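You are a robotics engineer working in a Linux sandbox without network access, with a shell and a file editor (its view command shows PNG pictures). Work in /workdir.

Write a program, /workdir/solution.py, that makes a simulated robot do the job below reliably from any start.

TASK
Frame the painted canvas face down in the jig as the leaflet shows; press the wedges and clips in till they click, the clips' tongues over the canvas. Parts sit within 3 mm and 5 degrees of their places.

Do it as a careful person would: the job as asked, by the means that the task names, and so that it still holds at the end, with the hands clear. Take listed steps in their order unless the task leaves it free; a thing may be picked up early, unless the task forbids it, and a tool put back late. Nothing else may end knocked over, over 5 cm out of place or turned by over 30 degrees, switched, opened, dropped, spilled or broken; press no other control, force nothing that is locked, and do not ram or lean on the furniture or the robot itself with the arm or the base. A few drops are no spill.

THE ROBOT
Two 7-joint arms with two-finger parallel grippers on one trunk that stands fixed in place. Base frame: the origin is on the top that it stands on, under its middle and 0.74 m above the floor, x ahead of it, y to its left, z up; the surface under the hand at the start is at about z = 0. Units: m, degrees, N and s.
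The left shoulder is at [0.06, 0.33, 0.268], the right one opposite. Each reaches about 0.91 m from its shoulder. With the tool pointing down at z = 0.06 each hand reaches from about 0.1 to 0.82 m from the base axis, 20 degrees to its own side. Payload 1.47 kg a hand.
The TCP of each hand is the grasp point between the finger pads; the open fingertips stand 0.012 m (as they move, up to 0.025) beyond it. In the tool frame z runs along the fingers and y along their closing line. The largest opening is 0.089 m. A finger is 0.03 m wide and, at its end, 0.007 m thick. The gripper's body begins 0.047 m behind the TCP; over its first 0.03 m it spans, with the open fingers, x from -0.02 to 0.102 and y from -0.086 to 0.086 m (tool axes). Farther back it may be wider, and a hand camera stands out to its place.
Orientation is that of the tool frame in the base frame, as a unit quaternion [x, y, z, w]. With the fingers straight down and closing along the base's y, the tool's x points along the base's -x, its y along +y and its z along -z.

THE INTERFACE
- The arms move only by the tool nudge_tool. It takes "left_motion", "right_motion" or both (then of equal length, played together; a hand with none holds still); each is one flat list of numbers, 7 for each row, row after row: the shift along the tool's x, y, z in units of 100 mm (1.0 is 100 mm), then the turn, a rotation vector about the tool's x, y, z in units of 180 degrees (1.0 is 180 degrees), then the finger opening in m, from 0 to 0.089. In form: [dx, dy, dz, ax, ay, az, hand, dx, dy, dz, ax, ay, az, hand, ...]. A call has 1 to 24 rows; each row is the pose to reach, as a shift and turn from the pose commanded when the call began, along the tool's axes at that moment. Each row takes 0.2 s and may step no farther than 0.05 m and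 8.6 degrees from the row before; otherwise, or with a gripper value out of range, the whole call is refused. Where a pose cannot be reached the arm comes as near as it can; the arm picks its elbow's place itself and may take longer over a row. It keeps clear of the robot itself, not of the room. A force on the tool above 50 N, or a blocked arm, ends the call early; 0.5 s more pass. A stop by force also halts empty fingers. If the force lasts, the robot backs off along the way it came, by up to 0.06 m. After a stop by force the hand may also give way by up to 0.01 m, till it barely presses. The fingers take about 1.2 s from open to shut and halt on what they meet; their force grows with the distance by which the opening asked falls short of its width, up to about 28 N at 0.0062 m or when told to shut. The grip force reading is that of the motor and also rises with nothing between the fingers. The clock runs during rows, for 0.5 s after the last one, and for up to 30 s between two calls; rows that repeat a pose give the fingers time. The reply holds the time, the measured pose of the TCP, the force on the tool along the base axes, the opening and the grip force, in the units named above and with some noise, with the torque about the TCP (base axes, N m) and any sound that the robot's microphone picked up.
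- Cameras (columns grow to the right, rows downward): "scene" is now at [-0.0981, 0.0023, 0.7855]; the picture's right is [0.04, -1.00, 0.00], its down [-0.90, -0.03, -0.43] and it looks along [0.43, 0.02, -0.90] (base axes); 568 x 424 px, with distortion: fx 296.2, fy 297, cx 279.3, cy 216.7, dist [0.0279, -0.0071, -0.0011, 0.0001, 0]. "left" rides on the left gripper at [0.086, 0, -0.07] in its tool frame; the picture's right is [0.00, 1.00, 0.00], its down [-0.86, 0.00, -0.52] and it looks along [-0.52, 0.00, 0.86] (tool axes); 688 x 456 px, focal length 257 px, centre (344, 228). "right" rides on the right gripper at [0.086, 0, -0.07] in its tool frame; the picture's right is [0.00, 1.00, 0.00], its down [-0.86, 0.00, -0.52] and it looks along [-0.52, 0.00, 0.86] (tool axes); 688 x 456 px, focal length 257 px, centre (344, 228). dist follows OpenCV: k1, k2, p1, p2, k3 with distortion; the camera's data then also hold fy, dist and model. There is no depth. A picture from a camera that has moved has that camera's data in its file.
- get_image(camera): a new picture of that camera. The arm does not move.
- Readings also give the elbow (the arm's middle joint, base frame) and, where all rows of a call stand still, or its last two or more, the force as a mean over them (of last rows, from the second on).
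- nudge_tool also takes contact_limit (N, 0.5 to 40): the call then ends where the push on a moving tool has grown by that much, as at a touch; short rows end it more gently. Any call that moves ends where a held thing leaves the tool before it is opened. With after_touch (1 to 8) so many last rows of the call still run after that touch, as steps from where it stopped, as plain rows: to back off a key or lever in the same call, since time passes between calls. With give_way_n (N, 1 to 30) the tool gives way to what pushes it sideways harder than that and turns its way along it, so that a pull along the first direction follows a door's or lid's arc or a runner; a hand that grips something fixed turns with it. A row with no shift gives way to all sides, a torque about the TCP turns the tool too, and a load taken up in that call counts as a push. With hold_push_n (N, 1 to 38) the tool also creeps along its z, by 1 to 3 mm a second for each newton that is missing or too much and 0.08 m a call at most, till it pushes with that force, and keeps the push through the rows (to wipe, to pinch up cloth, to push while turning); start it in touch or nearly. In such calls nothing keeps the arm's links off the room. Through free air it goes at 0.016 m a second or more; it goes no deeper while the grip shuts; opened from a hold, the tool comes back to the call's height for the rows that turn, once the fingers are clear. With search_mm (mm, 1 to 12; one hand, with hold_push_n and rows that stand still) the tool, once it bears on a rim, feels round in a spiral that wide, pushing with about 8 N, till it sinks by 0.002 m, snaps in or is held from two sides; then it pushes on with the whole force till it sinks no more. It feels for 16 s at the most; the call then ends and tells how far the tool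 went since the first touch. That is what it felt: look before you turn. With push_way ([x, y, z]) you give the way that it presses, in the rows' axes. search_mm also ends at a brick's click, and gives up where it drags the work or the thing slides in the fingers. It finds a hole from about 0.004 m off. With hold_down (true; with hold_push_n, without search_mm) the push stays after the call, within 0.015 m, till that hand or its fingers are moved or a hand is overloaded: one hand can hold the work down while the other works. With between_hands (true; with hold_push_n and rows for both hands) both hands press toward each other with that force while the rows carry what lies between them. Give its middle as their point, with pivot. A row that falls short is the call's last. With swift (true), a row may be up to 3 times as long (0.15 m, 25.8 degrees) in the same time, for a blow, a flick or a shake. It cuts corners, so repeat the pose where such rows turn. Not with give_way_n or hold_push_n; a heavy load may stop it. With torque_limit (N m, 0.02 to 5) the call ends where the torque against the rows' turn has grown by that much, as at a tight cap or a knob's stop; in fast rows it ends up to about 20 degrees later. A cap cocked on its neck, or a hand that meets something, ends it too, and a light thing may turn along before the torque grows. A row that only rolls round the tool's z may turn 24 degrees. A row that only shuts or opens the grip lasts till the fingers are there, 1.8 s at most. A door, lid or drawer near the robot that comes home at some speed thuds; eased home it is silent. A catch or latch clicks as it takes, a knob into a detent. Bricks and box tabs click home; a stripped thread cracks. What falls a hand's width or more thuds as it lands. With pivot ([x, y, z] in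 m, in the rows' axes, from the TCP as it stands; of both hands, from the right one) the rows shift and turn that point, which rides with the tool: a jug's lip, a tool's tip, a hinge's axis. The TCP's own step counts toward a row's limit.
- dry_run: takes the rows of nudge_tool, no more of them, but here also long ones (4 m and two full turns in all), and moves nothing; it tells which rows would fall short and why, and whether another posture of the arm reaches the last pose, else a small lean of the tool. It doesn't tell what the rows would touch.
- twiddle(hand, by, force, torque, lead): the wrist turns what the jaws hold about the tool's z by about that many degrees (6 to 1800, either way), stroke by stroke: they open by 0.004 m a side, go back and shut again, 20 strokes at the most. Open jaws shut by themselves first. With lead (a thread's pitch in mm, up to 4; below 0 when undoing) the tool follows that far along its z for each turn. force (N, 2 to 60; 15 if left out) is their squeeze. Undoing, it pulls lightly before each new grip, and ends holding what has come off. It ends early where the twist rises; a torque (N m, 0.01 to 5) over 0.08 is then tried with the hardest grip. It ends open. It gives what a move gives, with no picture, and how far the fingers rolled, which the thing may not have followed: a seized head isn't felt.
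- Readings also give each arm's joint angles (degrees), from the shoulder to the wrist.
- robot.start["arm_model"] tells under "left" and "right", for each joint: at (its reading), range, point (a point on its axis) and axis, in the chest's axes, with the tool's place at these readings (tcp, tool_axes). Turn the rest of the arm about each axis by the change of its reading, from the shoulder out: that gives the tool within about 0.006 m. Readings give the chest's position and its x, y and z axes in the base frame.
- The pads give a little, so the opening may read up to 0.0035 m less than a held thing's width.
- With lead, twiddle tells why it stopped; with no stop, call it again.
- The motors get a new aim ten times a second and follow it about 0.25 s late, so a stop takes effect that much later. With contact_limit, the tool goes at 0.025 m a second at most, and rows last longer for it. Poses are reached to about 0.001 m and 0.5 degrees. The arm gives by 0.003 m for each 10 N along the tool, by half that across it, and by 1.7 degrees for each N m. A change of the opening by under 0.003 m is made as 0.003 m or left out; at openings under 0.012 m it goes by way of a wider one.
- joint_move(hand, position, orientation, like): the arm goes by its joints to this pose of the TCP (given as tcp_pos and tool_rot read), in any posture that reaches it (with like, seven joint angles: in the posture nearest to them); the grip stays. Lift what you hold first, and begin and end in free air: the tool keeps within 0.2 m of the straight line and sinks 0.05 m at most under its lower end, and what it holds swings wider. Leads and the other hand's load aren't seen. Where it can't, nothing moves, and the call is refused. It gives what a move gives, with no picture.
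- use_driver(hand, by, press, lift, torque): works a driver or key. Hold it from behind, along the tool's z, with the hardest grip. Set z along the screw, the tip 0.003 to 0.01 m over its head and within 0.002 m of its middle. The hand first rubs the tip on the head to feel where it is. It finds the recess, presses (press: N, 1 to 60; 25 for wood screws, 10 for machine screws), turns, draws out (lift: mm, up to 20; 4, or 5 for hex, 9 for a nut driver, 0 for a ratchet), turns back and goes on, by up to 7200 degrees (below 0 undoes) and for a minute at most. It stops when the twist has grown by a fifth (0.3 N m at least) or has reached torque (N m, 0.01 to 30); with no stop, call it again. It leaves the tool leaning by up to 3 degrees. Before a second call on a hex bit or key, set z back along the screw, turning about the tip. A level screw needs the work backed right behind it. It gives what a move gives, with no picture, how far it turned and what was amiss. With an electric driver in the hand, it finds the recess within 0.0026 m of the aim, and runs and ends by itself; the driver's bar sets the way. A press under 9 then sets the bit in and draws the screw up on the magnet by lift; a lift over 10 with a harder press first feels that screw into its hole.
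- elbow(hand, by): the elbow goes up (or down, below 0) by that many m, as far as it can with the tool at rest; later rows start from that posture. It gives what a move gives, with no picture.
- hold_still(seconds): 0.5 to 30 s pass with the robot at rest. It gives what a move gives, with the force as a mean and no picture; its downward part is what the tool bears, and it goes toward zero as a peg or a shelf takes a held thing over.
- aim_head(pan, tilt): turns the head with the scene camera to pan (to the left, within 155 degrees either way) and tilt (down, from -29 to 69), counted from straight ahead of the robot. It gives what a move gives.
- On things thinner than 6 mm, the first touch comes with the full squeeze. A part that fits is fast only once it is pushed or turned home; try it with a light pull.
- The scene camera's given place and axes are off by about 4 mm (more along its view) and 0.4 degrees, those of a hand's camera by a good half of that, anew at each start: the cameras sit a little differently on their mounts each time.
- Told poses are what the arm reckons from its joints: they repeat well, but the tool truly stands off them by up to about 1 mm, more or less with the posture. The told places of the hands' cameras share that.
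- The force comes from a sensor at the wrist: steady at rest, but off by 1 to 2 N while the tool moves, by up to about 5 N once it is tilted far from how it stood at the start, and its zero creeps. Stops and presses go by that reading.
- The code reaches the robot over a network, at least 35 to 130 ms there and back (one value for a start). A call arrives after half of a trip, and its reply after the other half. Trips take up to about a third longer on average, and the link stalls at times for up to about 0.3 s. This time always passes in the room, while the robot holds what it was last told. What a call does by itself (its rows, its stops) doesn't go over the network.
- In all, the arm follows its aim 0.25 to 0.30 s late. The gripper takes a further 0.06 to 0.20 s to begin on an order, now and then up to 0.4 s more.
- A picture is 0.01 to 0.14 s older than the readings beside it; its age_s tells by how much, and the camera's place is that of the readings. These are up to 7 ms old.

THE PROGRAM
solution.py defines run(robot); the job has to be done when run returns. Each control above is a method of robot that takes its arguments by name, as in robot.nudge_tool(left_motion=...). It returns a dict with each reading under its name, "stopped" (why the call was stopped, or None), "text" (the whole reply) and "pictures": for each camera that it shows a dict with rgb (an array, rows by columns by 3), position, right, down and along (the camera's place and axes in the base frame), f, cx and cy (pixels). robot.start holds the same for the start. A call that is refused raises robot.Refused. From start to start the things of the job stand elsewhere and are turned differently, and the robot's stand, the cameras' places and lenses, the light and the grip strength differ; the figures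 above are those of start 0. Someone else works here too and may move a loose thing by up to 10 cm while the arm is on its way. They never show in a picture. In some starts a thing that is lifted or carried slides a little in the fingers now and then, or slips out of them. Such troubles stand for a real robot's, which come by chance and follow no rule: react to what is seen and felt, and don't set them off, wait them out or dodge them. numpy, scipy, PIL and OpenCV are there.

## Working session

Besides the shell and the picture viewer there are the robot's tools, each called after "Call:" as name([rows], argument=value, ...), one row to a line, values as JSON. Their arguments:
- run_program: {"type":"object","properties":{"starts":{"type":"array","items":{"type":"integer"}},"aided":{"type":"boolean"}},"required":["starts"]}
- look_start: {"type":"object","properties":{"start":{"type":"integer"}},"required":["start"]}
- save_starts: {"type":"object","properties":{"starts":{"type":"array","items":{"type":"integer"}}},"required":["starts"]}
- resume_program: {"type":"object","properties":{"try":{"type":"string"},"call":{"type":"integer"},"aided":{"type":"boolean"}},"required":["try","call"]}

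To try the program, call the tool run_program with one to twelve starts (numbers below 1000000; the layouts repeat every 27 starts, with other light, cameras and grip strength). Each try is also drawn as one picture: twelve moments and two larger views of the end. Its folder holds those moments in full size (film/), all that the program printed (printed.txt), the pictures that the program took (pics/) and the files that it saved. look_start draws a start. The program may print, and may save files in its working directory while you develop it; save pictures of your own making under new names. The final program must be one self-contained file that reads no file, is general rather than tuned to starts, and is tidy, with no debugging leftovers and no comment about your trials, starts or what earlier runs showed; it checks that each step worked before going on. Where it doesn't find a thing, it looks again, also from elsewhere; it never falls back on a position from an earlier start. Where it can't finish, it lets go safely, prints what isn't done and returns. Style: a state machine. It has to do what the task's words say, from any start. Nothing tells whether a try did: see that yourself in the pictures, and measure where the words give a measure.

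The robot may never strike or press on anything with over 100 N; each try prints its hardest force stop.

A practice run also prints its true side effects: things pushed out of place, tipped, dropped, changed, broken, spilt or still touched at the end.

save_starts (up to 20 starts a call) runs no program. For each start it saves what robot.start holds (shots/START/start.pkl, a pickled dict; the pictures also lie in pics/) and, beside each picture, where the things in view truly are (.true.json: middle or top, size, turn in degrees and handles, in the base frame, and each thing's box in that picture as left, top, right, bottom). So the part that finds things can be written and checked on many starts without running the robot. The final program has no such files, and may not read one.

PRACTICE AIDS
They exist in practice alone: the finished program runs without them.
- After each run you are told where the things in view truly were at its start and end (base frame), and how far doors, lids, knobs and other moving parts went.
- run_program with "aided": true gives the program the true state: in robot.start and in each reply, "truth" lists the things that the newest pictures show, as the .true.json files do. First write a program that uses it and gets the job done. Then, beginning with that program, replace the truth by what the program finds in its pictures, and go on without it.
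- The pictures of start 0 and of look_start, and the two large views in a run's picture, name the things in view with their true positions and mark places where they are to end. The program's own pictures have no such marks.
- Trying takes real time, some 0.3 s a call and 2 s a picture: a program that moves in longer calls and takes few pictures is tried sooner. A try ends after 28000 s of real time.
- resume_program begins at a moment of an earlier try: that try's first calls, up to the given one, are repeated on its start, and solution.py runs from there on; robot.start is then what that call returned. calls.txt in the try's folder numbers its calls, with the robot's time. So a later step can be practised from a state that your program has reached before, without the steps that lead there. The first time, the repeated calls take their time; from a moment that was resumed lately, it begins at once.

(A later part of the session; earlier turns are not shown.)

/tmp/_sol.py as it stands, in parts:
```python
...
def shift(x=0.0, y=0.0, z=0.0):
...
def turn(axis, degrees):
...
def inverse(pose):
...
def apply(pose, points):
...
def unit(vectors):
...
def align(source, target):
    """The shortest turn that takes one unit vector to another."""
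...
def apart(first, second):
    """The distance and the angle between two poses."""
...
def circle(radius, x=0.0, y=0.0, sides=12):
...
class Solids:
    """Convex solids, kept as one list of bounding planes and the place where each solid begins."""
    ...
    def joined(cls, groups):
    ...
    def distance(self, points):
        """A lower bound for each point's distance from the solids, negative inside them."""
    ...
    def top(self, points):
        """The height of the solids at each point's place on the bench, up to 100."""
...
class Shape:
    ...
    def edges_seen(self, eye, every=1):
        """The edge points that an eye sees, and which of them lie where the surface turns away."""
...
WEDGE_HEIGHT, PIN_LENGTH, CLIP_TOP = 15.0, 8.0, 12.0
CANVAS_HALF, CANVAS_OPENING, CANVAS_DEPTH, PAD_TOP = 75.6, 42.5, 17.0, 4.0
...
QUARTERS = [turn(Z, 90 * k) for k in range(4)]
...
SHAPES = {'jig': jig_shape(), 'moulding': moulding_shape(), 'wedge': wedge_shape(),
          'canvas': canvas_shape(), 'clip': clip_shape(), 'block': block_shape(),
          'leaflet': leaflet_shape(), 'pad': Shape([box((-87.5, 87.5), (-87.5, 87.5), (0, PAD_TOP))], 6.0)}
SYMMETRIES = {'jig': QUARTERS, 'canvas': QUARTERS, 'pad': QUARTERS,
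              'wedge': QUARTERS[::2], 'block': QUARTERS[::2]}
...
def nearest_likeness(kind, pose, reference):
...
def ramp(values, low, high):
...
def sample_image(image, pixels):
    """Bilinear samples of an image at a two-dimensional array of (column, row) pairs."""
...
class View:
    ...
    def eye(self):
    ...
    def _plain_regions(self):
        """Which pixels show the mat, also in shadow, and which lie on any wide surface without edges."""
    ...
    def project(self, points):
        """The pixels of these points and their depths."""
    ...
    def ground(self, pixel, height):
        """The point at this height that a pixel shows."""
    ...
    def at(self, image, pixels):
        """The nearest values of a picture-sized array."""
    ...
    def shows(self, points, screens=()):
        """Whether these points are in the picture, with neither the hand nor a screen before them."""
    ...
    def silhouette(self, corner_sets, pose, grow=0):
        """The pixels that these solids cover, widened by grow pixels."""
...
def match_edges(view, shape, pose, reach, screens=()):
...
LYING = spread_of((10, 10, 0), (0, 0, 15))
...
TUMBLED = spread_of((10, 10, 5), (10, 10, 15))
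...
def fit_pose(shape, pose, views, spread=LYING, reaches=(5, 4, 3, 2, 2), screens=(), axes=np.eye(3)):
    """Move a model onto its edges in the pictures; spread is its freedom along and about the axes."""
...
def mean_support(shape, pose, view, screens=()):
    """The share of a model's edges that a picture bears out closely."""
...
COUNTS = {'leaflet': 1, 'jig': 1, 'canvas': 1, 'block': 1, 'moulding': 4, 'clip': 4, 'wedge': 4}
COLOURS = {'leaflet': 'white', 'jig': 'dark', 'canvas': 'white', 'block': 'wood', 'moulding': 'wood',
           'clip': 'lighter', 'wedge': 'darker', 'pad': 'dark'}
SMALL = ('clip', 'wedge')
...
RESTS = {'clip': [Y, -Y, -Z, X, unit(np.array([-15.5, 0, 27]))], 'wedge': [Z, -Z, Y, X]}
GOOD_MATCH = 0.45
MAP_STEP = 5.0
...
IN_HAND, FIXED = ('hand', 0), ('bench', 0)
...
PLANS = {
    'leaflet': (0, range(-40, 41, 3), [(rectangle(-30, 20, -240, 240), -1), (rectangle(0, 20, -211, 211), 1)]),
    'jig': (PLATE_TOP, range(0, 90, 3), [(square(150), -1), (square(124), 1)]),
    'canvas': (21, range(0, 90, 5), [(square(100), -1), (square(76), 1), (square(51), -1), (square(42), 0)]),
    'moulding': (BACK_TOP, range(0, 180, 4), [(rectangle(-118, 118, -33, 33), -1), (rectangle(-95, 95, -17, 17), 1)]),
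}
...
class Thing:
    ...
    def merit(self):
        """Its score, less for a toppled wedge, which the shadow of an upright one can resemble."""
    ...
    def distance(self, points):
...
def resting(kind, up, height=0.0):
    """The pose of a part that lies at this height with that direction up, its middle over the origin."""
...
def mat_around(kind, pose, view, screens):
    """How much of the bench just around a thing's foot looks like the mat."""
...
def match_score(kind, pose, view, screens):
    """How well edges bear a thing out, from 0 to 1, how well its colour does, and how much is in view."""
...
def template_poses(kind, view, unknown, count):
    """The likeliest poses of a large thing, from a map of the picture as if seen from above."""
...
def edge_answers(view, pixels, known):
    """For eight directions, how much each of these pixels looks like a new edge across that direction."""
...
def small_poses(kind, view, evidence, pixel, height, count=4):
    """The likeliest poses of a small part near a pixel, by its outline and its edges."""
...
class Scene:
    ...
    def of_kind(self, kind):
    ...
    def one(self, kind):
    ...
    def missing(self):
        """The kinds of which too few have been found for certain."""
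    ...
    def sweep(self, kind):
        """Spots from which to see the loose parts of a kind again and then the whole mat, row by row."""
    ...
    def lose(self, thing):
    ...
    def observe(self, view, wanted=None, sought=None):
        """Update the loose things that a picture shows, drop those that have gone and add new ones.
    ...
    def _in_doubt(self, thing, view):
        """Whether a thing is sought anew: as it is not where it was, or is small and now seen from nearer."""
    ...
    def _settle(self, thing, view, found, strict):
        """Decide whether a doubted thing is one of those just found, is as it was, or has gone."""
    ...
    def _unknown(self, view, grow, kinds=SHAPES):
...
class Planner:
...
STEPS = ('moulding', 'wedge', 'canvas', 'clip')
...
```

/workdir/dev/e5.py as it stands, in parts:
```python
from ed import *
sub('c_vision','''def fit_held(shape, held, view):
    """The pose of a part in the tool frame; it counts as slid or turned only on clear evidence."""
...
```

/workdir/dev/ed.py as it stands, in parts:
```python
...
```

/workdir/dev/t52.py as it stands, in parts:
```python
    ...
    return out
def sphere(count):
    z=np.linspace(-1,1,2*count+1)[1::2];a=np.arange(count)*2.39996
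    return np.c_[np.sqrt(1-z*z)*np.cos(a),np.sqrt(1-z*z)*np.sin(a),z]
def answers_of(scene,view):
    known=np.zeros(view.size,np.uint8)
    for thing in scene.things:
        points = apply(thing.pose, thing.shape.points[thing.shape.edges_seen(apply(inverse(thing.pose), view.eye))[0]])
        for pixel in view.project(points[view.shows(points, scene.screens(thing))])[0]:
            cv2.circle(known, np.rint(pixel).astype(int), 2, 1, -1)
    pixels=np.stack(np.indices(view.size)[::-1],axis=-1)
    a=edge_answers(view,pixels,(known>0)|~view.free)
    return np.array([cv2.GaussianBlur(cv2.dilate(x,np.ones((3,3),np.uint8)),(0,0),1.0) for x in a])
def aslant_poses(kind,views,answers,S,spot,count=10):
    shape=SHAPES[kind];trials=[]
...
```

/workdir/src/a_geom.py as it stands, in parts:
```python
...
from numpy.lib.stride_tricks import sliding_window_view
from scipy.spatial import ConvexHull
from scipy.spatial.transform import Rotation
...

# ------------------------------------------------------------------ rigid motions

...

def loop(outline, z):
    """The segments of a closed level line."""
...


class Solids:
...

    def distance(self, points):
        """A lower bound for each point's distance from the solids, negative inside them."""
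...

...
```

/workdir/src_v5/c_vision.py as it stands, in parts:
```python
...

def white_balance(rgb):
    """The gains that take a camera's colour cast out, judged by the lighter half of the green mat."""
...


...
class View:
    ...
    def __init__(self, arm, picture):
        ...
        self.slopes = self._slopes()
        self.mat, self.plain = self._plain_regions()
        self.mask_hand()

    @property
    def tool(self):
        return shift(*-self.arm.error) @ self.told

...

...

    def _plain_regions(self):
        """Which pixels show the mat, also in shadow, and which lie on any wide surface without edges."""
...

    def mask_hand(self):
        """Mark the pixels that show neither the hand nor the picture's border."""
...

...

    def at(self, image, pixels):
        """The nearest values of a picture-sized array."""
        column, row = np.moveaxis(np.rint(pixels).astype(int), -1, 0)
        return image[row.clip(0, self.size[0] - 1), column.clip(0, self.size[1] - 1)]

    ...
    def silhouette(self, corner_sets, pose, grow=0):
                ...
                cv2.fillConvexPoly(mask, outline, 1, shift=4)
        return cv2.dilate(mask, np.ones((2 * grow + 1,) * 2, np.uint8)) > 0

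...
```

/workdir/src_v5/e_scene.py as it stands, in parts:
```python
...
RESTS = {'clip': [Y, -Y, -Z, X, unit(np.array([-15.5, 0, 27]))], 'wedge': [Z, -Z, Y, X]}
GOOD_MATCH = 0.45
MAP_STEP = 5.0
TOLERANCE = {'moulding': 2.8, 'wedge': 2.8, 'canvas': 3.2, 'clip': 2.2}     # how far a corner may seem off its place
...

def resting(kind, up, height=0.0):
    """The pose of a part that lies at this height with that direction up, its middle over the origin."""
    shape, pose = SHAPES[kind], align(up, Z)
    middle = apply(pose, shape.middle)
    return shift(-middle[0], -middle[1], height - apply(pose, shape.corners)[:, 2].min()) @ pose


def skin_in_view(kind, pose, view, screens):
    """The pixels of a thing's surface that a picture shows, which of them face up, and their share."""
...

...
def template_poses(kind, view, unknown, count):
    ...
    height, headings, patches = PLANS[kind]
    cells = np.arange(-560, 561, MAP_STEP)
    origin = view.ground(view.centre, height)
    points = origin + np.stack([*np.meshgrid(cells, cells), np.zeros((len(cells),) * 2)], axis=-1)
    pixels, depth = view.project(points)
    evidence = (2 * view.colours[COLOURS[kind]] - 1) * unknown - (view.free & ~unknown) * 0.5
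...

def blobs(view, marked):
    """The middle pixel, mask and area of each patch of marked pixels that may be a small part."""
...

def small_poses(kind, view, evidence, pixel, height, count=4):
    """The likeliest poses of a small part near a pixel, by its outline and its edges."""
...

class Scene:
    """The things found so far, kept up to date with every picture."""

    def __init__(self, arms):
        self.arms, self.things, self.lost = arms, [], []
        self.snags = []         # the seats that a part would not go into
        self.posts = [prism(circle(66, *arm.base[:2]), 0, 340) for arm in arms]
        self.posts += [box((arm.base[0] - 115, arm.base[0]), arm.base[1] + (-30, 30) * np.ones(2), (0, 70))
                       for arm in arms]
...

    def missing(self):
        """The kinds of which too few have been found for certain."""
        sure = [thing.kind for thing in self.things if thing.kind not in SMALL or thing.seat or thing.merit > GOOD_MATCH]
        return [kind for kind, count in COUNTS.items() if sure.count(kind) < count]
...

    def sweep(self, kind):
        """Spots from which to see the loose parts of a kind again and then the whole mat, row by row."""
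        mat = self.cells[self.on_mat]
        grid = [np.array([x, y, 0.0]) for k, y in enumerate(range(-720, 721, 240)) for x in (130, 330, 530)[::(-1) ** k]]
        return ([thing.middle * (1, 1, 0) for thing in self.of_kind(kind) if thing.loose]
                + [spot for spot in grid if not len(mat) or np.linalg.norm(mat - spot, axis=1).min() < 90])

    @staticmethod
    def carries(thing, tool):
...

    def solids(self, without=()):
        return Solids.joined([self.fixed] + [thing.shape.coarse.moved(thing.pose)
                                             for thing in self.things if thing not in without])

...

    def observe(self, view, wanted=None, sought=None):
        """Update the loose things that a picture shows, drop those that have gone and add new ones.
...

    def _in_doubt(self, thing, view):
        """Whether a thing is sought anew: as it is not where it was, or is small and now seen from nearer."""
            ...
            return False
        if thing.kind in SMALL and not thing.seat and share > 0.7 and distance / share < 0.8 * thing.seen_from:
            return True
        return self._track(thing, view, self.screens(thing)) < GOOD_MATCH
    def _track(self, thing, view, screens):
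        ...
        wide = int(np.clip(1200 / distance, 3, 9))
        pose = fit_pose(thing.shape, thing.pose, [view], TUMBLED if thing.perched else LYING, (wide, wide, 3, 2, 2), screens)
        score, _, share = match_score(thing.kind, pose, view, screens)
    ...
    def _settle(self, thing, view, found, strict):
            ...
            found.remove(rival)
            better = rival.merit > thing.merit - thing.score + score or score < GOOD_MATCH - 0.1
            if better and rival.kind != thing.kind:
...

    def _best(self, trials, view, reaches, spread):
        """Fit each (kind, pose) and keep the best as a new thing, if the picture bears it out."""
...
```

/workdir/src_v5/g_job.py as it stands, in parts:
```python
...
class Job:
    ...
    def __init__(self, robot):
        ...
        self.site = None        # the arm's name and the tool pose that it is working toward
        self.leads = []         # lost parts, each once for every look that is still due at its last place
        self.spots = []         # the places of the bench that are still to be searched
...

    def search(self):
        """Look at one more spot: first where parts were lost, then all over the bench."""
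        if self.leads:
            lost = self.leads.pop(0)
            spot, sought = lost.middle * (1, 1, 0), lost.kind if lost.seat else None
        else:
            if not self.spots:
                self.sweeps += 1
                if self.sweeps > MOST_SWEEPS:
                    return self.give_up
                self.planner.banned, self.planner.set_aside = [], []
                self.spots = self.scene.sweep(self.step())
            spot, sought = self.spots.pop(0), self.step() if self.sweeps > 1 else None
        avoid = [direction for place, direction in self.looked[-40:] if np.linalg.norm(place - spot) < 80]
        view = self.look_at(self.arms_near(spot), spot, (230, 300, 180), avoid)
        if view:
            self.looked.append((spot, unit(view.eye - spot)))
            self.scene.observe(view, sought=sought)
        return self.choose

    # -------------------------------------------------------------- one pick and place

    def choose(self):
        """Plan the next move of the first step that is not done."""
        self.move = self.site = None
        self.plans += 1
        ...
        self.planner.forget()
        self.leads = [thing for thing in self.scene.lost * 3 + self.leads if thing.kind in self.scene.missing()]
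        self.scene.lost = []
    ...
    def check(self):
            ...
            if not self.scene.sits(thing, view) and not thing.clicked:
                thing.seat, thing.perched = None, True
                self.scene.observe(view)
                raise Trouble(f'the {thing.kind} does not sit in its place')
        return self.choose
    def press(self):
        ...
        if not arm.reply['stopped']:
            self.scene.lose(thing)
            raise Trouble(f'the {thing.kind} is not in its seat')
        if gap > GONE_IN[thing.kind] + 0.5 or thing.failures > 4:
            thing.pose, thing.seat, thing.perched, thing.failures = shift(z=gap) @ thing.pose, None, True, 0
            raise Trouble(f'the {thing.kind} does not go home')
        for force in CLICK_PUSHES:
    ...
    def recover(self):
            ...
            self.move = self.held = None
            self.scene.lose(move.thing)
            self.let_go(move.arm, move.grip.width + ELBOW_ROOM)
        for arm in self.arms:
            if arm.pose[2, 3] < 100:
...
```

```bash
cd /workdir/dev; python3 - <<'P'
from ed import *
sub('a_geom','from scipy.spatial import ConvexHull','from scipy.optimize import linprog\nfrom scipy.spatial import ConvexHull')
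sub('a_geom','''def loop(outline, z):''','''def sphere(count):
    """Directions spread evenly over all of space."""
    heights, angles = np.linspace(-1, 1, 2 * count + 1)[1::2], np.arange(count) * np.pi * (3 - 5 ** 0.5)
    return np.c_[np.sqrt(1 - heights[:, None] ** 2) * np.c_[np.cos(angles), np.sin(angles)], heights]


def level_grid(middle, half, step):
    """A square of level points around a middle, laid out like the pixels of a picture."""
    cells = np.arange(-half, half + step / 2, step)
    return middle + np.stack([*np.meshgrid(cells, cells), np.zeros((len(cells),) * 2)], axis=-1)


def loop(outline, z):''')
sub('c_vision',"self.mat, self.plain = self._plain_regions()","self.mat = self._mat()")
between('c_vision','    def _plain_regions','    def mask_hand','''    def _mat(self):
        """Which pixels show the mat: those of its colour, and shadows that no edge parts from them."""
        calm = ((self.slopes ** 2).sum(axis=(0, 3)) < 2.2 ** 2).astype(np.uint8)
        labels = cv2.connectedComponents(cv2.erode(calm, np.ones((3, 3), np.uint8)), connectivity=4)[1]
        green = np.bincount(labels.ravel(), self.colours['mat'].ravel() - 0.4) > 0
        return np.maximum(grown((green[labels] & (labels > 0)).astype(np.uint8), 2), self.colours['mat'])

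''')
sub('c_vision','''def white_balance''','''def grown(image, reach):
    """The largest value within so many pixels of each pixel."""
    return cv2.dilate(image, np.ones((2 * reach + 1,) * 2, np.uint8))


def white_balance''')
sub('c_vision',"return cv2.dilate(mask, np.ones((2 * grow + 1,) * 2, np.uint8)) > 0","return grown(mask, grow) > 0")
sub('e_scene','''    cells = np.arange(-560, 561, MAP_STEP)
    origin = view.ground(view.centre, height)
    points = origin + np.stack([*np.meshgrid(cells, cells), np.zeros((len(cells),) * 2)], axis=-1)
''','''    points = level_grid(view.ground(view.centre, height), 560, MAP_STEP)
''')
sub('e_scene',"MAP_STEP = 5.0","MAP_STEP, RELIEF_STEP = 5.0, 1.5")
sub('e_scene','def blobs(view, marked):','''def edge_pattern(shape, pose, view, every):
    """The pixels of a model's edges in a picture, which of the eight directions lies across each, and their weights."""
    chosen, outline = shape.edges_seen(apply(inverse(pose), view.eye), every)
    pixels, ahead = (view.project(apply(pose, shape.points[chosen] + k * shape.tangents[chosen]))[0] for k in (0, 1))
    along = ahead - pixels
    directions = (np.arctan2(along[:, 0], -along[:, 1]) % np.pi * 8 / np.pi).astype(int) % 8
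    weights = np.linalg.norm(along, axis=1) * np.where(outline, 1.0, 0.3)
    return pixels, directions, weights / weights.sum()


def best_distinct(kind, trials, count):
    """The poses of the best (value, pose), without those that are much like a better one."""
    poses = []
    for _, pose in sorted(trials, key=lambda trial: -trial[0])[:10 * count]:
        gaps = [apart(nearest_likeness(kind, pose, other), other) for other in poses]
        if len(poses) < count and all(distance > 20 or angle > 25 for distance, angle in gaps):
            poses.append(pose)
    return poses


def blobs(view, marked):''')
between('e_scene','def small_poses','\n\nclass Scene','''def small_poses(kind, view, evidence, pixel):
    """The likeliest poses of a small part on the mat near a pixel, by its outline and its edges."""
    shape, spot = SHAPES[kind], view.ground(pixel, 8)
    half = int(1.3 * view.focal * shape.radius / view.project(spot)[1]) + 4
    scale = min(1.0, 30 / half)
    size, reach = round(half * scale), round(0.6 * half * scale)
    cells = np.arange(-size - reach, size + reach + 1) / scale
    pixels = pixel + np.stack(np.meshgrid(cells, cells), axis=-1)
    patch = sample_image(evidence, pixels)
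    windows = sliding_window_view(edge_answers(view, pixels, evidence == 0), (2 * reach + 1,) * 2, axis=(1, 2))
    trials = []
    for up, heading in itertools.product(RESTS[kind], range(0, 360, 12)):
        pose = shift(*spot[:2]) @ turn(Z, heading) @ resting(kind, up)
        stencil = np.zeros((2 * size + 1,) * 2, np.uint8)
        for corners in shape.corner_sets:
            outline = (view.project(apply(pose, corners))[0] - pixel) * scale + size
            cv2.fillConvexPoly(stencil, cv2.convexHull(np.rint(16 * outline).astype(np.int32)), 1, shift=4)
        weights = 2.0 * stencil - grown(stencil, 2)
        answer = cv2.matchTemplate(patch, weights.astype(np.float32), cv2.TM_CCORR) / np.abs(weights).sum()
        marks, directions, weights = edge_pattern(shape, pose, view, 3)
        column, row = np.rint((marks - pixel) * scale + size).astype(int).clip(0, 2 * size).T
        _, value, _, corner = cv2.minMaxLoc(answer + 2 * np.tensordot(weights, windows[directions, row, column], 1))
        moved = view.ground(pixel + cells[np.array(corner) + size], 8) - spot
        trials.append((value, shift(*moved) @ pose))
    return best_distinct(kind, [trial for trial in trials if trial[0] > 1.0], 4)


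def strange_spots(views, relief, screens, count=6):
    """Where the known surface looks different from different sides, as it does under an unknown thing."""
    def blurred(chart):
        return cv2.GaussianBlur(chart, (0, 0), 6 / RELIEF_STEP)

    level, charts = grown(relief[..., 2], 1) + grown(-relief[..., 2], 1) < 2, []
    for view in views:
        shown = 1 - grown(1.0 - level * [view.shows(row + 0.5 * Z, screens) for row in relief], 1)
        light = np.log(sample_image(view.soft.mean(axis=2), view.project(relief)[0]))
        charts.append((shown, light - blurred(light * shown) / (blurred(shown) + 1e-6)))
    excess, weight = np.zeros((2, *level.shape))
    for (shown, detail), (other_shown, other) in itertools.permutations(charts, 2):
        beyond = np.maximum(detail - grown(other, 1), -detail - grown(-other, 1))
        excess += shown * other_shown * (beyond - 0.005).clip(0, 0.06)
        weight += shown * other_shown
    strangeness, spots = blurred(excess) / (blurred(weight) + 1.5), []
    while len(spots) < count and strangeness.max() > 0.005:
        spots.append(relief.reshape(-1, 3)[strangeness.argmax()] * (1, 1, 0))
        strangeness[np.linalg.norm(relief[..., :2] - spots[-1][:2], axis=2) < 22] = 0
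    return spots


def aslant_poses(kind, views, answers, relief, spot):
    """The likeliest poses of a small part that lies anyhow on the relief near a spot, by its edges in all pictures."""
    shape, places, trials = SHAPES[kind], level_grid(spot, 17.5, 2.5).reshape(-1, 3), []
    ups = [up for up in [*sphere(90), *RESTS[kind]] if kind not in SYMMETRIES or up[1] >= 0]
    for up, heading in itertools.product(ups, range(0, 360, 18)):
        pose = turn(Z, heading) @ resting(kind, up)
        under = apply(pose, shape.points[::len(shape.points) // 60])
        cells = np.rint((places[:, None] + under - relief[0, 0]) / RELIEF_STEP).astype(int).clip(0, len(relief) - 1)
        lifted = places + (relief[cells[..., 1], cells[..., 0], 2] - under[:, 2]).max(axis=1)[:, None] * Z
        middle, values = lifted.mean(axis=0), 0
        for view, answer in zip(views, answers):
            pixels, directions, weights = edge_pattern(shape, shift(*middle) @ pose, view, 4)
            ways = view.project(lifted + 8 * Z)[0] - view.project(middle + 8 * Z)[0]
            values = values + view.at(answer, pixels + ways[:, None], directions) @ weights
        trials.append((values.max(), shift(*lifted[values.argmax()]) @ pose))
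    return best_distinct(kind, trials, 12)
''')
sub('c_vision','''    def at(self, image, pixels):
        """The nearest values of a picture-sized array."""
        column, row = np.moveaxis(np.rint(pixels).astype(int), -1, 0)
        return image[row.clip(0, self.size[0] - 1), column.clip(0, self.size[1] - 1)]''','''    def at(self, image, pixels, *layers):
        """The nearest values of a picture-sized array, or of the given layers in a stack of them."""
        column, row = np.moveaxis(np.rint(pixels).astype(int), -1, 0)
        return image[(*layers, row.clip(0, self.size[0] - 1), column.clip(0, self.size[1] - 1))]''')
sub('e_scene','''def resting(kind, up, height=0.0):
    """The pose of a part that lies at this height with that direction up, its middle over the origin."""''','''def resting(kind, up):
    """The pose of a part that lies on the bench with that direction up, its middle over the origin."""''')
sub('e_scene',"-middle[1], height - apply","-middle[1], -apply")
between('e_scene','    def observe(','    def _in_doubt','''    def observe(self, view, wanted=None):
        """Update the loose things that a picture shows, drop those that have gone and add new ones.

        The wanted thing stays only if the picture bears it out.
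        """
        doubted = [thing for thing in self.things if thing.loose and self._in_doubt(thing, view)]
        self.things = [thing for thing in self.things if thing not in doubted]
        known = len(self.things)
        for kind in PLANS:
            if any(COLOURS[other] == 'wood' if kind == 'moulding' else other == kind for other in self.missing()):
                self._find_large(kind, view)
        while self._find_small(view):
            pass
        found = self.things[known:]
        for thing in doubted:
            self._settle(thing, view, found, thing is wanted and not thing.perched)
        shown = view.shows(self.cells, self.screens()) & (np.linalg.norm(self.cells - view.eye, axis=1) < 650)
        self.on_mat[shown] = view.at(view.mat, view.project(self.cells[shown])[0]) > 0.5

    def find_perched(self, kind, spot, views, poses):
        """Look for a part on top of other things, in pictures of a spot from several sides; poses are first guesses."""
        solids = self.solids(fine=True)
        if kind in SMALL:
            relief = level_grid(spot, 150, RELIEF_STEP)
            relief[..., 2] = [solids.top(row) for row in relief]
            answers = [self._new_edges(view) for view in views]
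            poses = poses + [pose for place in strange_spots(views, relief, [solids])
                             for pose in aslant_poses(kind, views, answers, relief, place)]
        else:
            poses = poses + [let_down(kind, shift(*share * (view.eye - pose[:3, 3]) / view.eye[2]) @ pose, solids)
                             for view in views for each, pose in self._large_trials(kind, view) if each == kind
                             for share in (0, 12, 24)]
        reaches = (5, 4, 3, 3, 2, 2) if kind in SMALL else (10, 8, 6, 4, 3, 2, 2)
        self._best([(kind, pose) for pose in poses], views, reaches, TUMBLED)

''')
sub('e_scene',"[view], TUMBLED if thing.perched else LYING, (wide","[view], LYING, (wide")
sub('e_scene','''        if thing.kind in SMALL and not thing.seat and share > 0.7 and distance / share < 0.8 * thing.seen_from:
            return True''','''        on_mat = thing.kind in SMALL and not thing.seat and not thing.perched
        if on_mat and share > 0.7 and distance / share < 0.8 * thing.seen_from:
            return True''')
between('e_scene','    def _best(',None,'''    def _new_edges(self, view):
        """For eight directions, how near each pixel is to an edge that no known thing accounts for."""
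        known = np.zeros(view.size, np.uint8)
        for thing in self.things:
            edges = match_edges(view, thing.shape, thing.pose, 2, self.screens(thing))
            for pixel in np.rint(view.project(edges.points)[0]).astype(int):
                cv2.circle(known, pixel, 2, 1, -1)
        answers = edge_answers(view, np.stack(np.indices(view.size)[::-1], axis=-1), (known > 0) | ~view.free)
        return np.array([cv2.GaussianBlur(grown(answer, 1), (0, 0), 1.0) for answer in answers])

    def _best(self, trials, views, reaches, spread=LYING):
        """Fit each (kind, pose) and keep the best as a new thing, if the pictures bear it out."""
        screens, solids, perched, found = self.screens(), self.solids(fine=True), spread is TUMBLED, []
        for kind, pose in trials:
            shape, sightings = SHAPES[kind], []
            pose = fit_pose(shape, pose, views, spread, reaches, screens)
            for view in views:
                score, coloured, share = match_score(kind, pose, view, screens)
                if (share > (0.3 if kind == 'leaflet' else 0.55)
                        and mat_around(kind, pose, view, screens) > (0.6 if kind in SMALL else 0.45)):
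                    sightings.append((score * coloured, np.linalg.norm(apply(pose, shape.middle) - view.eye) / share))
            if len(sightings) > perched and np.mean(sightings, axis=0)[0] > GOOD_MATCH + 0.1 * perched:
                body = apply(pose, shape.points[shape.points[:, 2] >= 0][::5])      # a pin may be in a hole
                if kind not in SMALL and not perched or solids.distance(body).min() > -2.5:
                    found.append(Thing(kind, pose, *np.mean(sightings, axis=0), perched=perched))
        best = max(found, key=lambda thing: thing.merit, default=None)
        if best:
            self.things.append(best)
        return best

    def _large_trials(self, kind, view):
        """For each place where a new large thing may lie, the kinds and poses to try."""
        alike = [other for other in SHAPES if COLOURS[other] == COLOURS[kind]] + ['canvas', 'leaflet']
        for pose in template_poses(kind, view, self._unknown(view, 1, alike), 2 * COUNTS[kind] + 3):
            pixels = skin_in_view(kind, pose, view, ())[0]
            if len(pixels) and view.at(self._unknown(view, 1, alike), pixels).mean() > 0.6:
                yield [(kind, pose)] if kind != 'moulding' else [('block', pose)] + [
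                    (kind, pose @ half @ shift(along, -17)) for half in QUARTERS[::2] for along in (-8, 8)]

    def _find_large(self, kind, view, spread=LYING):
        reaches = (12, 10, 8, 5, 4, 3, 2) if kind == 'leaflet' else (6, 5, 4, 3, 2)
        for trials in self._large_trials(kind, view):
            found = self._best(trials, [view], reaches, spread)
            if found and kind == 'canvas' and not self.of_kind('pad'):
                self.things.append(Thing('pad', shift(z=-PAD_TOP) @ found.pose, seat=FIXED))

    def _find_small(self, view):
        """Try each blob on the mat that no known thing accounts for; tells whether one may hold a further part."""
        evidence, more = ((1 - 2 * view.mat) * self._unknown(view, 2)).astype(np.float32), False
        for pixel, blob, area in blobs(view, evidence > 0):
            kinds = [kind for kind, least in (('clip', 0.08), ('wedge', 0.7))
                     if view.colours[COLOURS[kind]][blob].mean() > least]
            trials = [(kind, pose) for kind in kinds for pose in small_poses(kind, view, evidence, pixel)]
            found = self._best(trials, [view], (3, 3, 2, 2))
            if found:
                left = blob & ~view.silhouette(found.shape.corner_sets, found.pose, 2)
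                more |= 70 < area * left.sum() / blob.sum() < 0.8 * area
        return more
''')
sub('e_scene','''for view in views for each, pose in self._large_trials(kind, view) if each == kind
                             for share in (0, 12, 24)]''','''for view in views for trials in self._large_trials(kind, view)
                             for each, pose in trials if each == kind for share in (0, 12, 24)]''')
sub('e_scene','''    def solids(self, without=()):
        return Solids.joined([self.fixed] + [thing.shape.coarse.moved(thing.pose)
                                             for thing in self.things if thing not in without])''','''    def solids(self, without=(), fine=False):
        return Solids.joined([self.fixed] + [(thing.shape.solids if fine else thing.shape.coarse).moved(thing.pose)
                                             for thing in self.things if thing not in without])''')
sub('e_scene','def skin_in_view(','''def let_down(kind, pose, solids):
    """The pose in which a level, flat part comes to rest on whatever is under it."""
    shape = SHAPES[kind]
    middle, points = apply(pose, shape.middle), apply(pose, shape.skin[shape.skin[:, 2] < 0.1][::3])
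    levers = np.c_[(points - middle)[:, :2], np.ones(len(points))]
    *slope, lift = linprog(Z, -levers, points[:, 2] - solids.top(points), bounds=(None, None)).x
    return shift(*middle + lift * Z) @ align(Z, unit(np.array([-slope[0], -slope[1], 1]))) @ shift(*-middle) @ pose


def skin_in_view(''')
between('g_job','    def search(self):','    # ------------','''    def search(self):
        """Look at one more spot: first where parts were lost, then all over the bench."""
        lost = self.leads.pop(0) if self.leads else None
        if not lost and not self.spots:
            self.sweeps += 1
            if self.sweeps > MOST_SWEEPS:
                return self.give_up
            self.planner.banned, self.planner.set_aside = [], []
            self.spots = self.scene.sweep(self.step())
        kind, spot = (lost.kind, lost.middle * (1, 1, 0)) if lost else (self.step(), self.spots.pop(0))
        views = []
        for _ in range(3 if lost or self.sweeps > 1 or self.scene.solids().top(spot[None]) > 0 else 1):
            avoid = [direction for place, direction in self.looked[-40:] if np.linalg.norm(place - spot) < 80]
            view = self.look_at(self.arms_near(spot), spot, (230, 300, 180), avoid)
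            if view:
                self.looked.append((spot, unit(view.eye - spot)))
                self.scene.observe(view)
                views.append(view)
            if kind not in self.scene.missing():
                return self.choose
        if len(views) > 1 and kind in STEPS:
            self.scene.find_perched(kind, spot, views, [lost.pose] if lost else [])
        return self.choose

''')
sub('g_job',"self.scene.lost * 3 + self.leads","self.scene.lost + self.leads")
sub('g_job',"# lost parts, each once for every look that is still due at its last place","# the lost parts whose last places are still to be searched")
sub('g_job','''                thing.seat, thing.perched = None, True
                self.scene.observe(view)
''','''                self.scene.lose(thing)
''')
sub('g_job','''            thing.pose, thing.seat, thing.perched, thing.failures = shift(z=gap) @ thing.pose, None, True, 0
''','''            thing.pose = shift(z=gap) @ thing.pose
            self.scene.lose(thing)
''')
between('e_scene','    def sweep(','    @staticmethod','''    def sweep(self, kind):
        """Spots from which to see the loose parts of a kind again, then the jig and the whole mat, row by row."""
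        mat, things = self.cells[self.on_mat], [thing for thing in self.of_kind(kind) if thing.loose]
        grid = [np.array([x, y, 0.0]) for k, y in enumerate(range(-720, 721, 240)) for x in (130, 330, 530)[::(-1) ** k]]
        return ([thing.middle * (1, 1, 0) for thing in things + [self.one('jig')]]
                + [spot for spot in grid if not len(mat) or np.linalg.norm(mat - spot, axis=1).min() < 90])

''')
P
cat > t53.py <<'P'
from t51 import *
for r,L,j,ns,views in cases(sys.argv[1:]):
    sc=j.scene;c=sc.one('jig').middle*(1,1,0);T=dropped(L,j,ns);print(r,[(k,p.round().tolist(),t) for k,p,t in T])
    for kind in SMALL:
        for _ in range(sum(t[0]==kind for t in T)+1):
            k=len(sc.things);t=time.time();sc.find_perched(kind,c,views[:3],[])
            if len(sc.things)==k: print('  ',kind,'none','t%.0f'%(time.time()-t));break
            x=sc.things[-1];near=min(T,key=lambda t:np.linalg.norm(t[1]-x.middle));print('  ',kind,near[0],x.middle.round(),'off%.1f'%np.linalg.norm(near[1]-x.middle),'tilt%.0f/%d'%(np.degrees(np.arccos(x.pose[2,2].clip(-1,1))),near[2]),'s%.2f'%x.score,'t%.0f'%(time.time()-t))
    pickle.dump([dict(t.__dict__) for t in sc.things],open('/tmp/perched_%s.pkl'%r,'wb'))
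P
(timeout 570 python3 t53.py 032 034 038 > /tmp/a.txt 2>&1 &  timeout 570 python3 t53.py 036 037 035 > /tmp/b.txt 2>&1; wait); cat /tmp/a.txt /tmp/b.txt
```

```text
032 [('clip', [273.0, -104.0, 22.0], 180), ('wedge', [216.0, -131.0, 37.0], 0), ('clip', [254.0, -69.0, 20.0], 90), ('wedge', [313.0, -137.0, 18.0], 90), ('wedge', [309.0, -188.0, 37.0], 0), ('clip', [249.0, -136.0, 30.0], 90)]
   clip clip [ 248. -137.   30.] off1.4 tilt90/90 s0.83 t32
   clip clip [ 272. -105.   23.] off1.5 tilt178/180 s0.77 t35
   clip clip [254. -71.  20.] off1.8 tilt89/90 s0.77 t34
   clip none t35
   wedge wedge [ 216. -133.   36.] off2.3 tilt1/0 s0.84 t17
   wedge wedge [ 308. -190.   36.] off2.3 tilt4/0 s0.81 t18
   wedge none t18
034 [('wedge', [208.0, -28.0, 20.0], 180), ('wedge', [247.0, -79.0, 20.0], 0), ('wedge', [248.0, -58.0, 20.0], 0), ('clip', [312.0, -49.0, 17.0], 30), ('wedge', [342.0, -91.0, 37.0], 0), ('clip', [189.0, 58.0, 29.0], 49)]
   clip clip [312. -48.  16.] off1.0 tilt30/30 s0.79 t33
   clip none t33
   wedge wedge [248. -58.  19.] off1.3 tilt1/0 s0.81 t16
   wedge wedge [342. -90.  36.] off1.1 tilt1/0 s0.90 t16
   wedge wedge [247. -78.  19.] off1.2 tilt2/0 s0.81 t17
   wedge wedge [208. -28.  18.] off1.9 tilt5/180 s0.69 t18
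   wedge none t17
038 [('clip', [329.0, -72.0, 29.0], 41), ('clip', [252.0, -53.0, 44.0], 90), ('clip', [286.0, -122.0, 33.0], 180), ('clip', [311.0, -85.0, 31.0], 90)]
   clip clip [310. -83.  31.] off2.6 tilt89/90 s0.80 t34
   clip clip [ 285. -121.   34.] off2.0 tilt179/180 s0.79 t34
   clip clip [328. -71.  30.] off2.0 tilt42/41 s0.74 t36
   clip clip [251. -52.  44.] off1.8 tilt89/90 s0.73 t35
Traceback (most recent call last):
  File "/workdir/dev/t53.py", line 6, in <module>
    k=len(sc.things);t=time.time();sc.find_perched(kind,c,views[:3],[])
                                   ~~~~~~~~~~~~~~~^^^^^^^^^^^^^^^^^^^^^
  File "/tmp/_sol.py", line 1258, in find_perched
    self._best([(kind, pose) for pose in poses], views, reaches, TUMBLED)
    ~~~~~~~~~~^^^^^^^^^^^^^^^^^^^^^^^^^^^^^^^^^^^^^^^^^^^^^^^^^^^^^^^^^^^
  File "/tmp/_sol.py", line 1330, in _best
    and mat_around(kind, pose, view, screens) > (0.6 if kind in SMALL else 0.45)):
        ~~~~~~~~~~^^^^^^^^^^^^^^^^^^^^^^^^^^^
  File "/tmp/_sol.py", line 922, in mat_around
    outline = cv2.convexHull(corners[corners[:, 2] < 45, :2].astype(np.float32))[:, 0].astype(float)
              ~~~~~~~~~~~~~~~~~~~~~~~~~~~~~~~~~~~~~~~~~~~~~~~~~~~~~~~~~~~~~~~~~~^^^^^^
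TypeError: 'NoneType' object is not subscriptable
036 [('clip', [392.0, -159.0, 41.0], 89), ('clip', [339.0, -69.0, 36.0], 39)]
   clip clip [ 391. -159.   42.] off1.8 tilt91/89 s0.74 t33
   clip clip [339. -70.  37.] off1.1 tilt39/39 s0.73 t35
Traceback (most recent call last):
  File "/workdir/dev/t53.py", line 6, in <module>
    k=len(sc.things);t=time.time();sc.find_perched(kind,c,views[:3],[])
                                   ~~~~~~~~~~~~~~~^^^^^^^^^^^^^^^^^^^^^
  File "/tmp/_sol.py", line 1258, in find_perched
    self._best([(kind, pose) for pose in poses], views, reaches, TUMBLED)
    ~~~~~~~~~~^^^^^^^^^^^^^^^^^^^^^^^^^^^^^^^^^^^^^^^^^^^^^^^^^^^^^^^^^^^
  File "/tmp/_sol.py", line 1330, in _best
    and mat_around(kind, pose, view, screens) > (0.6 if kind in SMALL else 0.45)):
        ~~~~~~~~~~^^^^^^^^^^^^^^^^^^^^^^^^^^^
  File "/tmp/_sol.py", line 922, in mat_around
    outline = cv2.convexHull(corners[corners[:, 2] < 45, :2].astype(np.float32))[:, 0].astype(float)
              ~~~~~~~~~~~~~~~~~~~~~~~~~~~~~~~~~~~~~~~~~~~~~~~~~~~~~~~~~~~~~~~~~~^^^^^^
TypeError: 'NoneType' object is not subscriptable
```

```bash
cd /workdir/dev; python3 - <<'P'
from ed import *
sub('e_scene',"corners[corners[:, 2] < 45, :2]","corners[corners[:, 2] < corners[:, 2].min() + 45, :2]")
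P
cat > t54.py <<'P'
from lg import *
import glob
flip=shift(z=15)@turn(X,180)
for r in sorted(glob.glob('/workdir/runs/031*')+glob.glob('/workdir/runs/027*')):
    L=Log(os.path.basename(r));out=[]
    for n,l in L.looks.items():
        if l['state']!='approach' or not l['snap']['move'] or l['snap']['move']['thing'] is None: continue
        if l['snap']['things'][l['snap']['move']['thing']]['kind']!='wedge': continue
        j,v=L.at(n);t=j.move.thing;sc=j.scene.screens(t);row=[]
        p0=fit_pose(t.shape,t.pose,[v],LYING,(8,6,4,3,2,2),sc)
        for p in (p0,p0@flip):
            p=fit_pose(t.shape,p,[v],LYING,(3,3,2,2),sc);row+=[match_score('wedge',p,v,sc)[0],mean_support(t.shape,p,v,sc)]
        out.append('%.2f/%.2f(%.2f)'%(row[0]-row[2],row[1]-row[3],row[0]))
    print(os.path.basename(r),*out)
P
python3 t54.py & (timeout 570 python3 t53.py 037 035 > /tmp/b.txt 2>&1); wait; cat /tmp/b.txt
```

```text
027_start1 0.09/0.09(0.91) 0.03/0.06(0.88) 0.03/0.05(0.87) 0.05/0.05(0.64) 0.04/0.05(0.68)
027_start15 0.06/0.06(0.80) 0.04/0.03(0.78) 0.11/0.12(0.73) 0.10/0.11(0.79) 0.15/0.17(0.84) 0.11/0.13(0.70)
027_start19 0.12/0.09(0.91) 0.08/0.06(0.88) 0.15/0.09(0.80) 0.12/0.12(0.81) 0.02/0.04(0.80)
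027_start23 0.03/0.07(0.85) 0.09/0.09(0.76) 0.08/0.09(0.86)
027_start4 0.07/0.08(0.82) 0.05/0.06(0.85) 0.04/0.04(0.68) 0.09/0.05(0.90)
027_start9 -0.02/-0.00(0.70) 0.04/0.07(0.73) 0.30/0.19(0.68) 0.07/0.06(0.61) 0.17/0.13(0.85) 0.04/0.05(0.72) 0.08/0.08(0.83)
031_start0 0.05/0.07(0.90) 0.04/0.08(0.88) 0.05/0.05(0.87) 0.08/0.09(0.90) 0.08/0.10(0.63) 0.02/0.05(0.83)
031_start15 0.11/0.06(0.89) 0.07/0.04(0.79) 0.06/0.08(0.89) 0.11/0.14(0.73)
031_start19 0.12/0.09(0.91) 0.06/0.07(0.89) 0.18/0.13(0.81) 0.04/0.02(0.63) 0.12/0.15(0.78) 0.06/0.08(0.85)
031_start2 0.09/0.09(0.89) 0.05/0.08(0.90) 0.10/0.09(0.89) 0.09/0.11(0.90) 0.11/0.14(0.71)
031_start23 0.07/0.09(0.87) 0.10/0.09(0.80) 0.06/0.09(0.88) 0.27/0.21(0.83) 0.08/0.10(0.59)
031_start4 0.08/0.09(0.82) 0.06/0.09(0.86) 0.06/0.06(0.65) 0.11/0.08(0.89) 0.09/0.10(0.73) 0.10/0.13(0.85)
037 [('clip', [287.0, -76.0, 39.0], 90), ('clip', [172.0, -47.0, 43.0], 166)]
   clip clip [287. -75.  39.] off1.0 tilt91/90 s0.66 t34
   clip clip [172. -46.  44.] off1.1 tilt168/166 s0.65 t30
   clip none t30
   wedge none t14
035 [('clip', [365.0, -73.0, 24.0], 40), ('clip', [292.0, -48.0, 20.0], 62), ('wedge', [280.0, -70.0, 20.0], 0), ('clip', [283.0, -99.0, 22.0], 180), ('wedge', [283.0, -156.0, 20.0], 0), ('clip', [257.0, -55.0, 22.0], 180)]
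   clip clip [292. -47.  22.] off2.3 tilt63/62 s0.80 t34
   clip clip [257. -54.  25.] off3.4 tilt178/180 s0.76 t33
   clip clip [282. -98.  25.] off3.3 tilt178/180 s0.74 t29
   clip clip [365. -74.  26.] off2.2 tilt38/40 s0.74 t31
   clip none t32
   wedge wedge [ 282. -155.   21.] off1.9 tilt1/0 s0.78 t19
   wedge wedge [280. -70.  21.] off1.3 tilt1/0 s0.77 t16
   wedge none t15
```

```bash
cd /workdir/dev; python3 - <<'P'
from ed import *
between('e_scene','    @property\n    def merit','    def distance(self, points):','')
sub('e_scene','''    def missing(self):''','''    def merit(self, thing):
        """A thing's score, less for a toppled wedge, which the shadow of an upright one can resemble."""
        return thing.score - (thing.kind == 'wedge' and thing.pose[2, 2] < 0.9) * (0.02 if self.upset else 0.15)

    def missing(self):''')
sub('e_scene',"if thing.kind not in SMALL or thing.seat or thing.merit > GOOD_MATCH]","\n                if thing.kind not in SMALL or thing.seat or self.merit(thing) > GOOD_MATCH]")
sub('e_scene',"self.things \n","self.things\n")
sub('e_scene',"rival.merit > thing.merit - thing.score","self.merit(rival) > self.merit(thing) - thing.score")
sub('e_scene',"key=lambda thing: thing.merit, default","key=self.merit, default")
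sub('e_scene','''        self.snags = []         # the seats that a part would not go into
''','''        self.snags = []         # the seats that a part would not go into
        self.upset = False      # whether a wedge has fallen, so that it may lie any way up
''')
sub('e_scene','''        for kind, pose in trials:
            shape, sightings''','''        for kind, pose in trials + [(kind, pose @ OVERTURNED) for kind, pose in trials if kind == 'wedge' and self.upset]:
            shape, sightings''')
sub('e_scene',"GOOD_MATCH = 0.45","OVERTURNED = shift(z=WEDGE_HEIGHT) @ turn(X, 180)     # a wedge looks much the same upside down\nGOOD_MATCH = 0.45")
sub('g_job','''            self.scene.lose(move.thing)
''','''            self.scene.lose(move.thing)
            self.scene.upset |= move.thing.kind == 'wedge' and self.fallen
''')
P
cat > t55.py <<'P'
from t51 import *
ims=[]
for run,p in (('032',[313,-137,18.]),('034',[189,58,29.])):
  for r,L,j,ns,views in cases([run]):
    ims.append(np.hstack([zoom(v,[],p,half=35,scale=5,dots=False) for v in views]))
cv2.imwrite('../pics/a.png',np.vstack(ims))
P
python3 t55.py
```

```text
(no output)
```

View /workdir/pics/a.png

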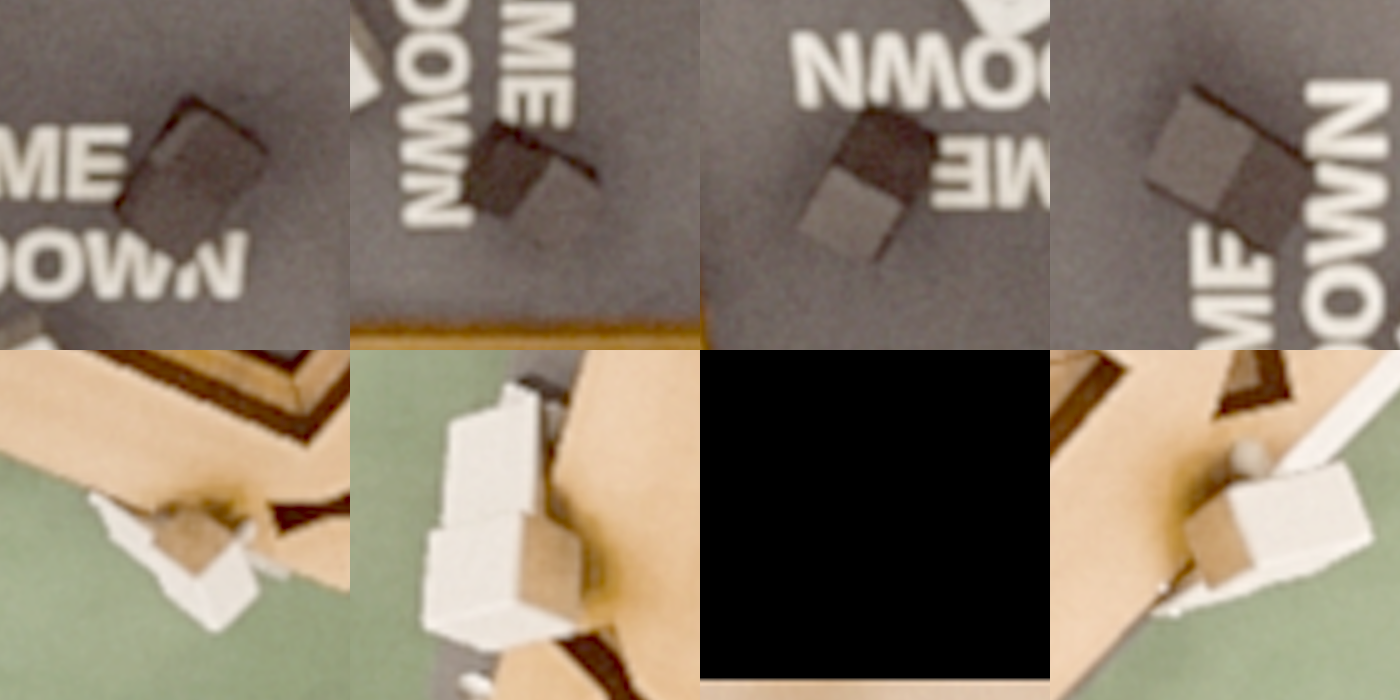

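```bash
cd /workdir/dev; python3 - <<'P'
from ed import *
sub('g_job',"move.thing.kind == 'wedge' and self.fallen","move.thing.kind == 'wedge' and move.arm.pose[2, 3] > 50")
P
cat > t56.py <<'P'
from t51 import *
for run,p,kind in (('032',np.array([313,-137,18.]),'wedge'),('034',np.array([189,58,29.]),'clip')):
  for r,L,j,ns,V in cases([run]):
   for views in (V[:3],V[1:],V):
    sc=j.scene;so=sc.solids(fine=True);R=level_grid(p*(1,1,0),150,RELIEF_STEP);R[...,2]=[so.top(row) for row in R]
    print(run,[int(np.linalg.norm((s-p)[:2])) for s in strange_spots(views,R,[so])])
    A=[sc._new_edges(v) for v in views];out=[]
    for q in aslant_poses(kind,views,A,R,p*(1,1,0)):
        q=fit_pose(SHAPES[kind],q,views,TUMBLED,(5,4,3,3,2,2),sc.screens());m=np.array([match_score(kind,q,v,sc.screens()) for v in views])
        out.append('%.0f:%.2f'%(np.linalg.norm(apply(q,SHAPES[kind].middle)-p),(m[:,0]*m[:,1])[m[:,2]>.55].mean()))
    print('  ',*out)
    if kind=='wedge':
      out=[]
      for h in range(0,360,15):
        q=shift(*p[:2],12)@turn(Z,h)@resting(kind,Y);q=fit_pose(SHAPES[kind],q,views,TUMBLED,(3,3,2,2),sc.screens());m=np.array([match_score(kind,q,v,sc.screens()) for v in views]);out.append((round(m[:,0].mean(),2),h,m[:,0].round(2),m[:,1].round(2)))
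      print('  ',sorted(out,key=lambda x:-x[0])[:2])
P
python3 t56.py 2>&1 | grep -v Warn
```

```text
032 [69, 93, 97, 49, 73, 43]
   11:0.61 12:0.55 18:0.25 15:0.36 18:0.32 22:0.27 19:0.25 19:0.28 19:0.32 11:0.60 20:0.24 24:0.34
   [(np.float64(0.74), 150, array([0.78, 0.64, 0.8 ]), array([1., 1., 1.])), (np.float64(0.74), 165, array([0.78, 0.65, 0.79]), array([1., 1., 1.]))]
032 [60, 93, 60, 39, 81, 93]
   24:0.17 18:0.19 26:0.24 11:0.54 24:0.20 18:0.30 21:0.39 11:0.56 12:0.48 18:0.26 20:0.23 24:0.26
   [(np.float64(0.78), 150, array([0.64, 0.8 , 0.89]), array([1., 1., 1.])), (np.float64(0.78), 165, array([0.65, 0.8 , 0.88]), array([1., 1., 1.]))]
032 [95, 65, 93, 64, 56, 42]
   1:0.77 25:0.25 1:0.76 16:0.40 7:0.53 11:0.55 11:0.57 26:0.31 20:0.23 24:0.33 20:0.26 19:0.30
   [(np.float64(0.78), 315, array([0.81, 0.62, 0.82, 0.86]), array([1., 1., 1., 1.])), (np.float64(0.77), 165, array([0.77, 0.64, 0.79, 0.86]), array([1., 1., 1., 1.]))]
034 [178, 56, 84, 155, 42, 125]
   1:0.73 18:0.35 6:0.60 8:0.32 9:0.62 11:0.59 6:0.44 15:0.45 23:0.45 11:0.47 11:0.44 9:0.51
034 [162, 36, 88, 184, 165, 149]
   1:0.77 20:0.43 2:0.62 8:0.50 3:0.38 13:0.32 16:0.38 8:0.37 11:0.55 19:0.33 7:0.40 17:0.43
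034 [164, 36, 87, 56, 186, 167]
   1:0.76 17:0.34 2:0.64 13:0.48 7:0.40 2:0.55 10:0.57 18:0.42 20:0.37 19:0.39 1:0.70 9:0.52
```

```bash
cd /workdir/dev; cat > t57.py <<'P'
from t51 import *
def oddities(views, relief, screens):
    def blurred(chart): return cv2.GaussianBlur(chart, (0, 0), 6 / RELIEF_STEP)
    level, charts, maps = grown(relief[..., 2], 1) + grown(-relief[..., 2], 1) < 2, [], []
    for view in views:
        shown = np.dstack([1 - grown(1.0 - level * [view.shows(row + 0.5 * Z, screens) for row in relief], 1)] * 3)
        pixels=view.project(relief)[0]
        light = np.log(sample_image(view.soft, pixels))
        charts.append((pixels, shown[...,0]>0, light - blurred(light * shown) / (blurred(shown) + 1e-6)))
    for view,(pixels,shown,detail) in zip(views,charts):
        beyond=np.min([np.where(seen&shown,np.maximum(detail - grown(other, 1), -detail - grown(-other, 1)).max(axis=2),np.inf) for _,seen,other in charts if other is not detail],axis=0)
        column,row=np.rint(pixels[beyond<np.inf]).astype(int).T
        odd=np.full(view.size,-1,np.float32);odd[row,column]=ramp(beyond[beyond<np.inf],0.005,0.05)
        maps.append(grown(odd,1))
    return maps
def spot_map(views,maps,relief):
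    middles=relief.copy();middles[...,2]=grown(relief[...,2],3)+8;charts=[]
    for view,odd in zip(views,maps):
        near=cv2.GaussianBlur(np.maximum(odd,0),(0,0),7)/(cv2.GaussianBlur((odd>=0).astype(np.float32),(0,0),7)+0.3)
        charts.append(np.sqrt(sample_image(near,view.project(middles)[0])))
    return np.mean(charts,axis=0)**2
if __name__=='__main__':
    ims=[]
    for r,L,j,ns,views in cases():
        views=views[:3];c=j.scene.one('jig').middle;so=j.scene.solids(fine=True);S=level_grid(c*(1,1,0),150,RELIEF_STEP);S[...,2]=[so.top(row) for row in S]
        maps=oddities(views,S,[so]);m=spot_map(views,maps,S);print(m.max())
        im=cv2.applyColorMap((m/0.3*255).clip(0,255).astype(np.uint8),cv2.COLORMAP_JET);im=cv2.resize(im,(400,400))
        for k,p,tilt in dropped(L,j,ns): cv2.circle(im,tuple(((p-S[0,0])[:2]/1.5*2).astype(int)),3,(255,255,255),-1)
        ims.append(im)
        if r=='032': extra=np.hstack([cv2.cvtColor((127*(x[30:430,144:544]+1)).astype(np.uint8),cv2.COLOR_GRAY2BGR) for x in maps])
    cv2.imwrite('../pics/a.png',np.vstack([np.hstack(ims[:3]),np.hstack(ims[3:]),extra]))
P
python3 t57.py
```

```text
0.5436784
0.5326947
0.52843136
0.48955548
0.61426866
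0.45067537
```

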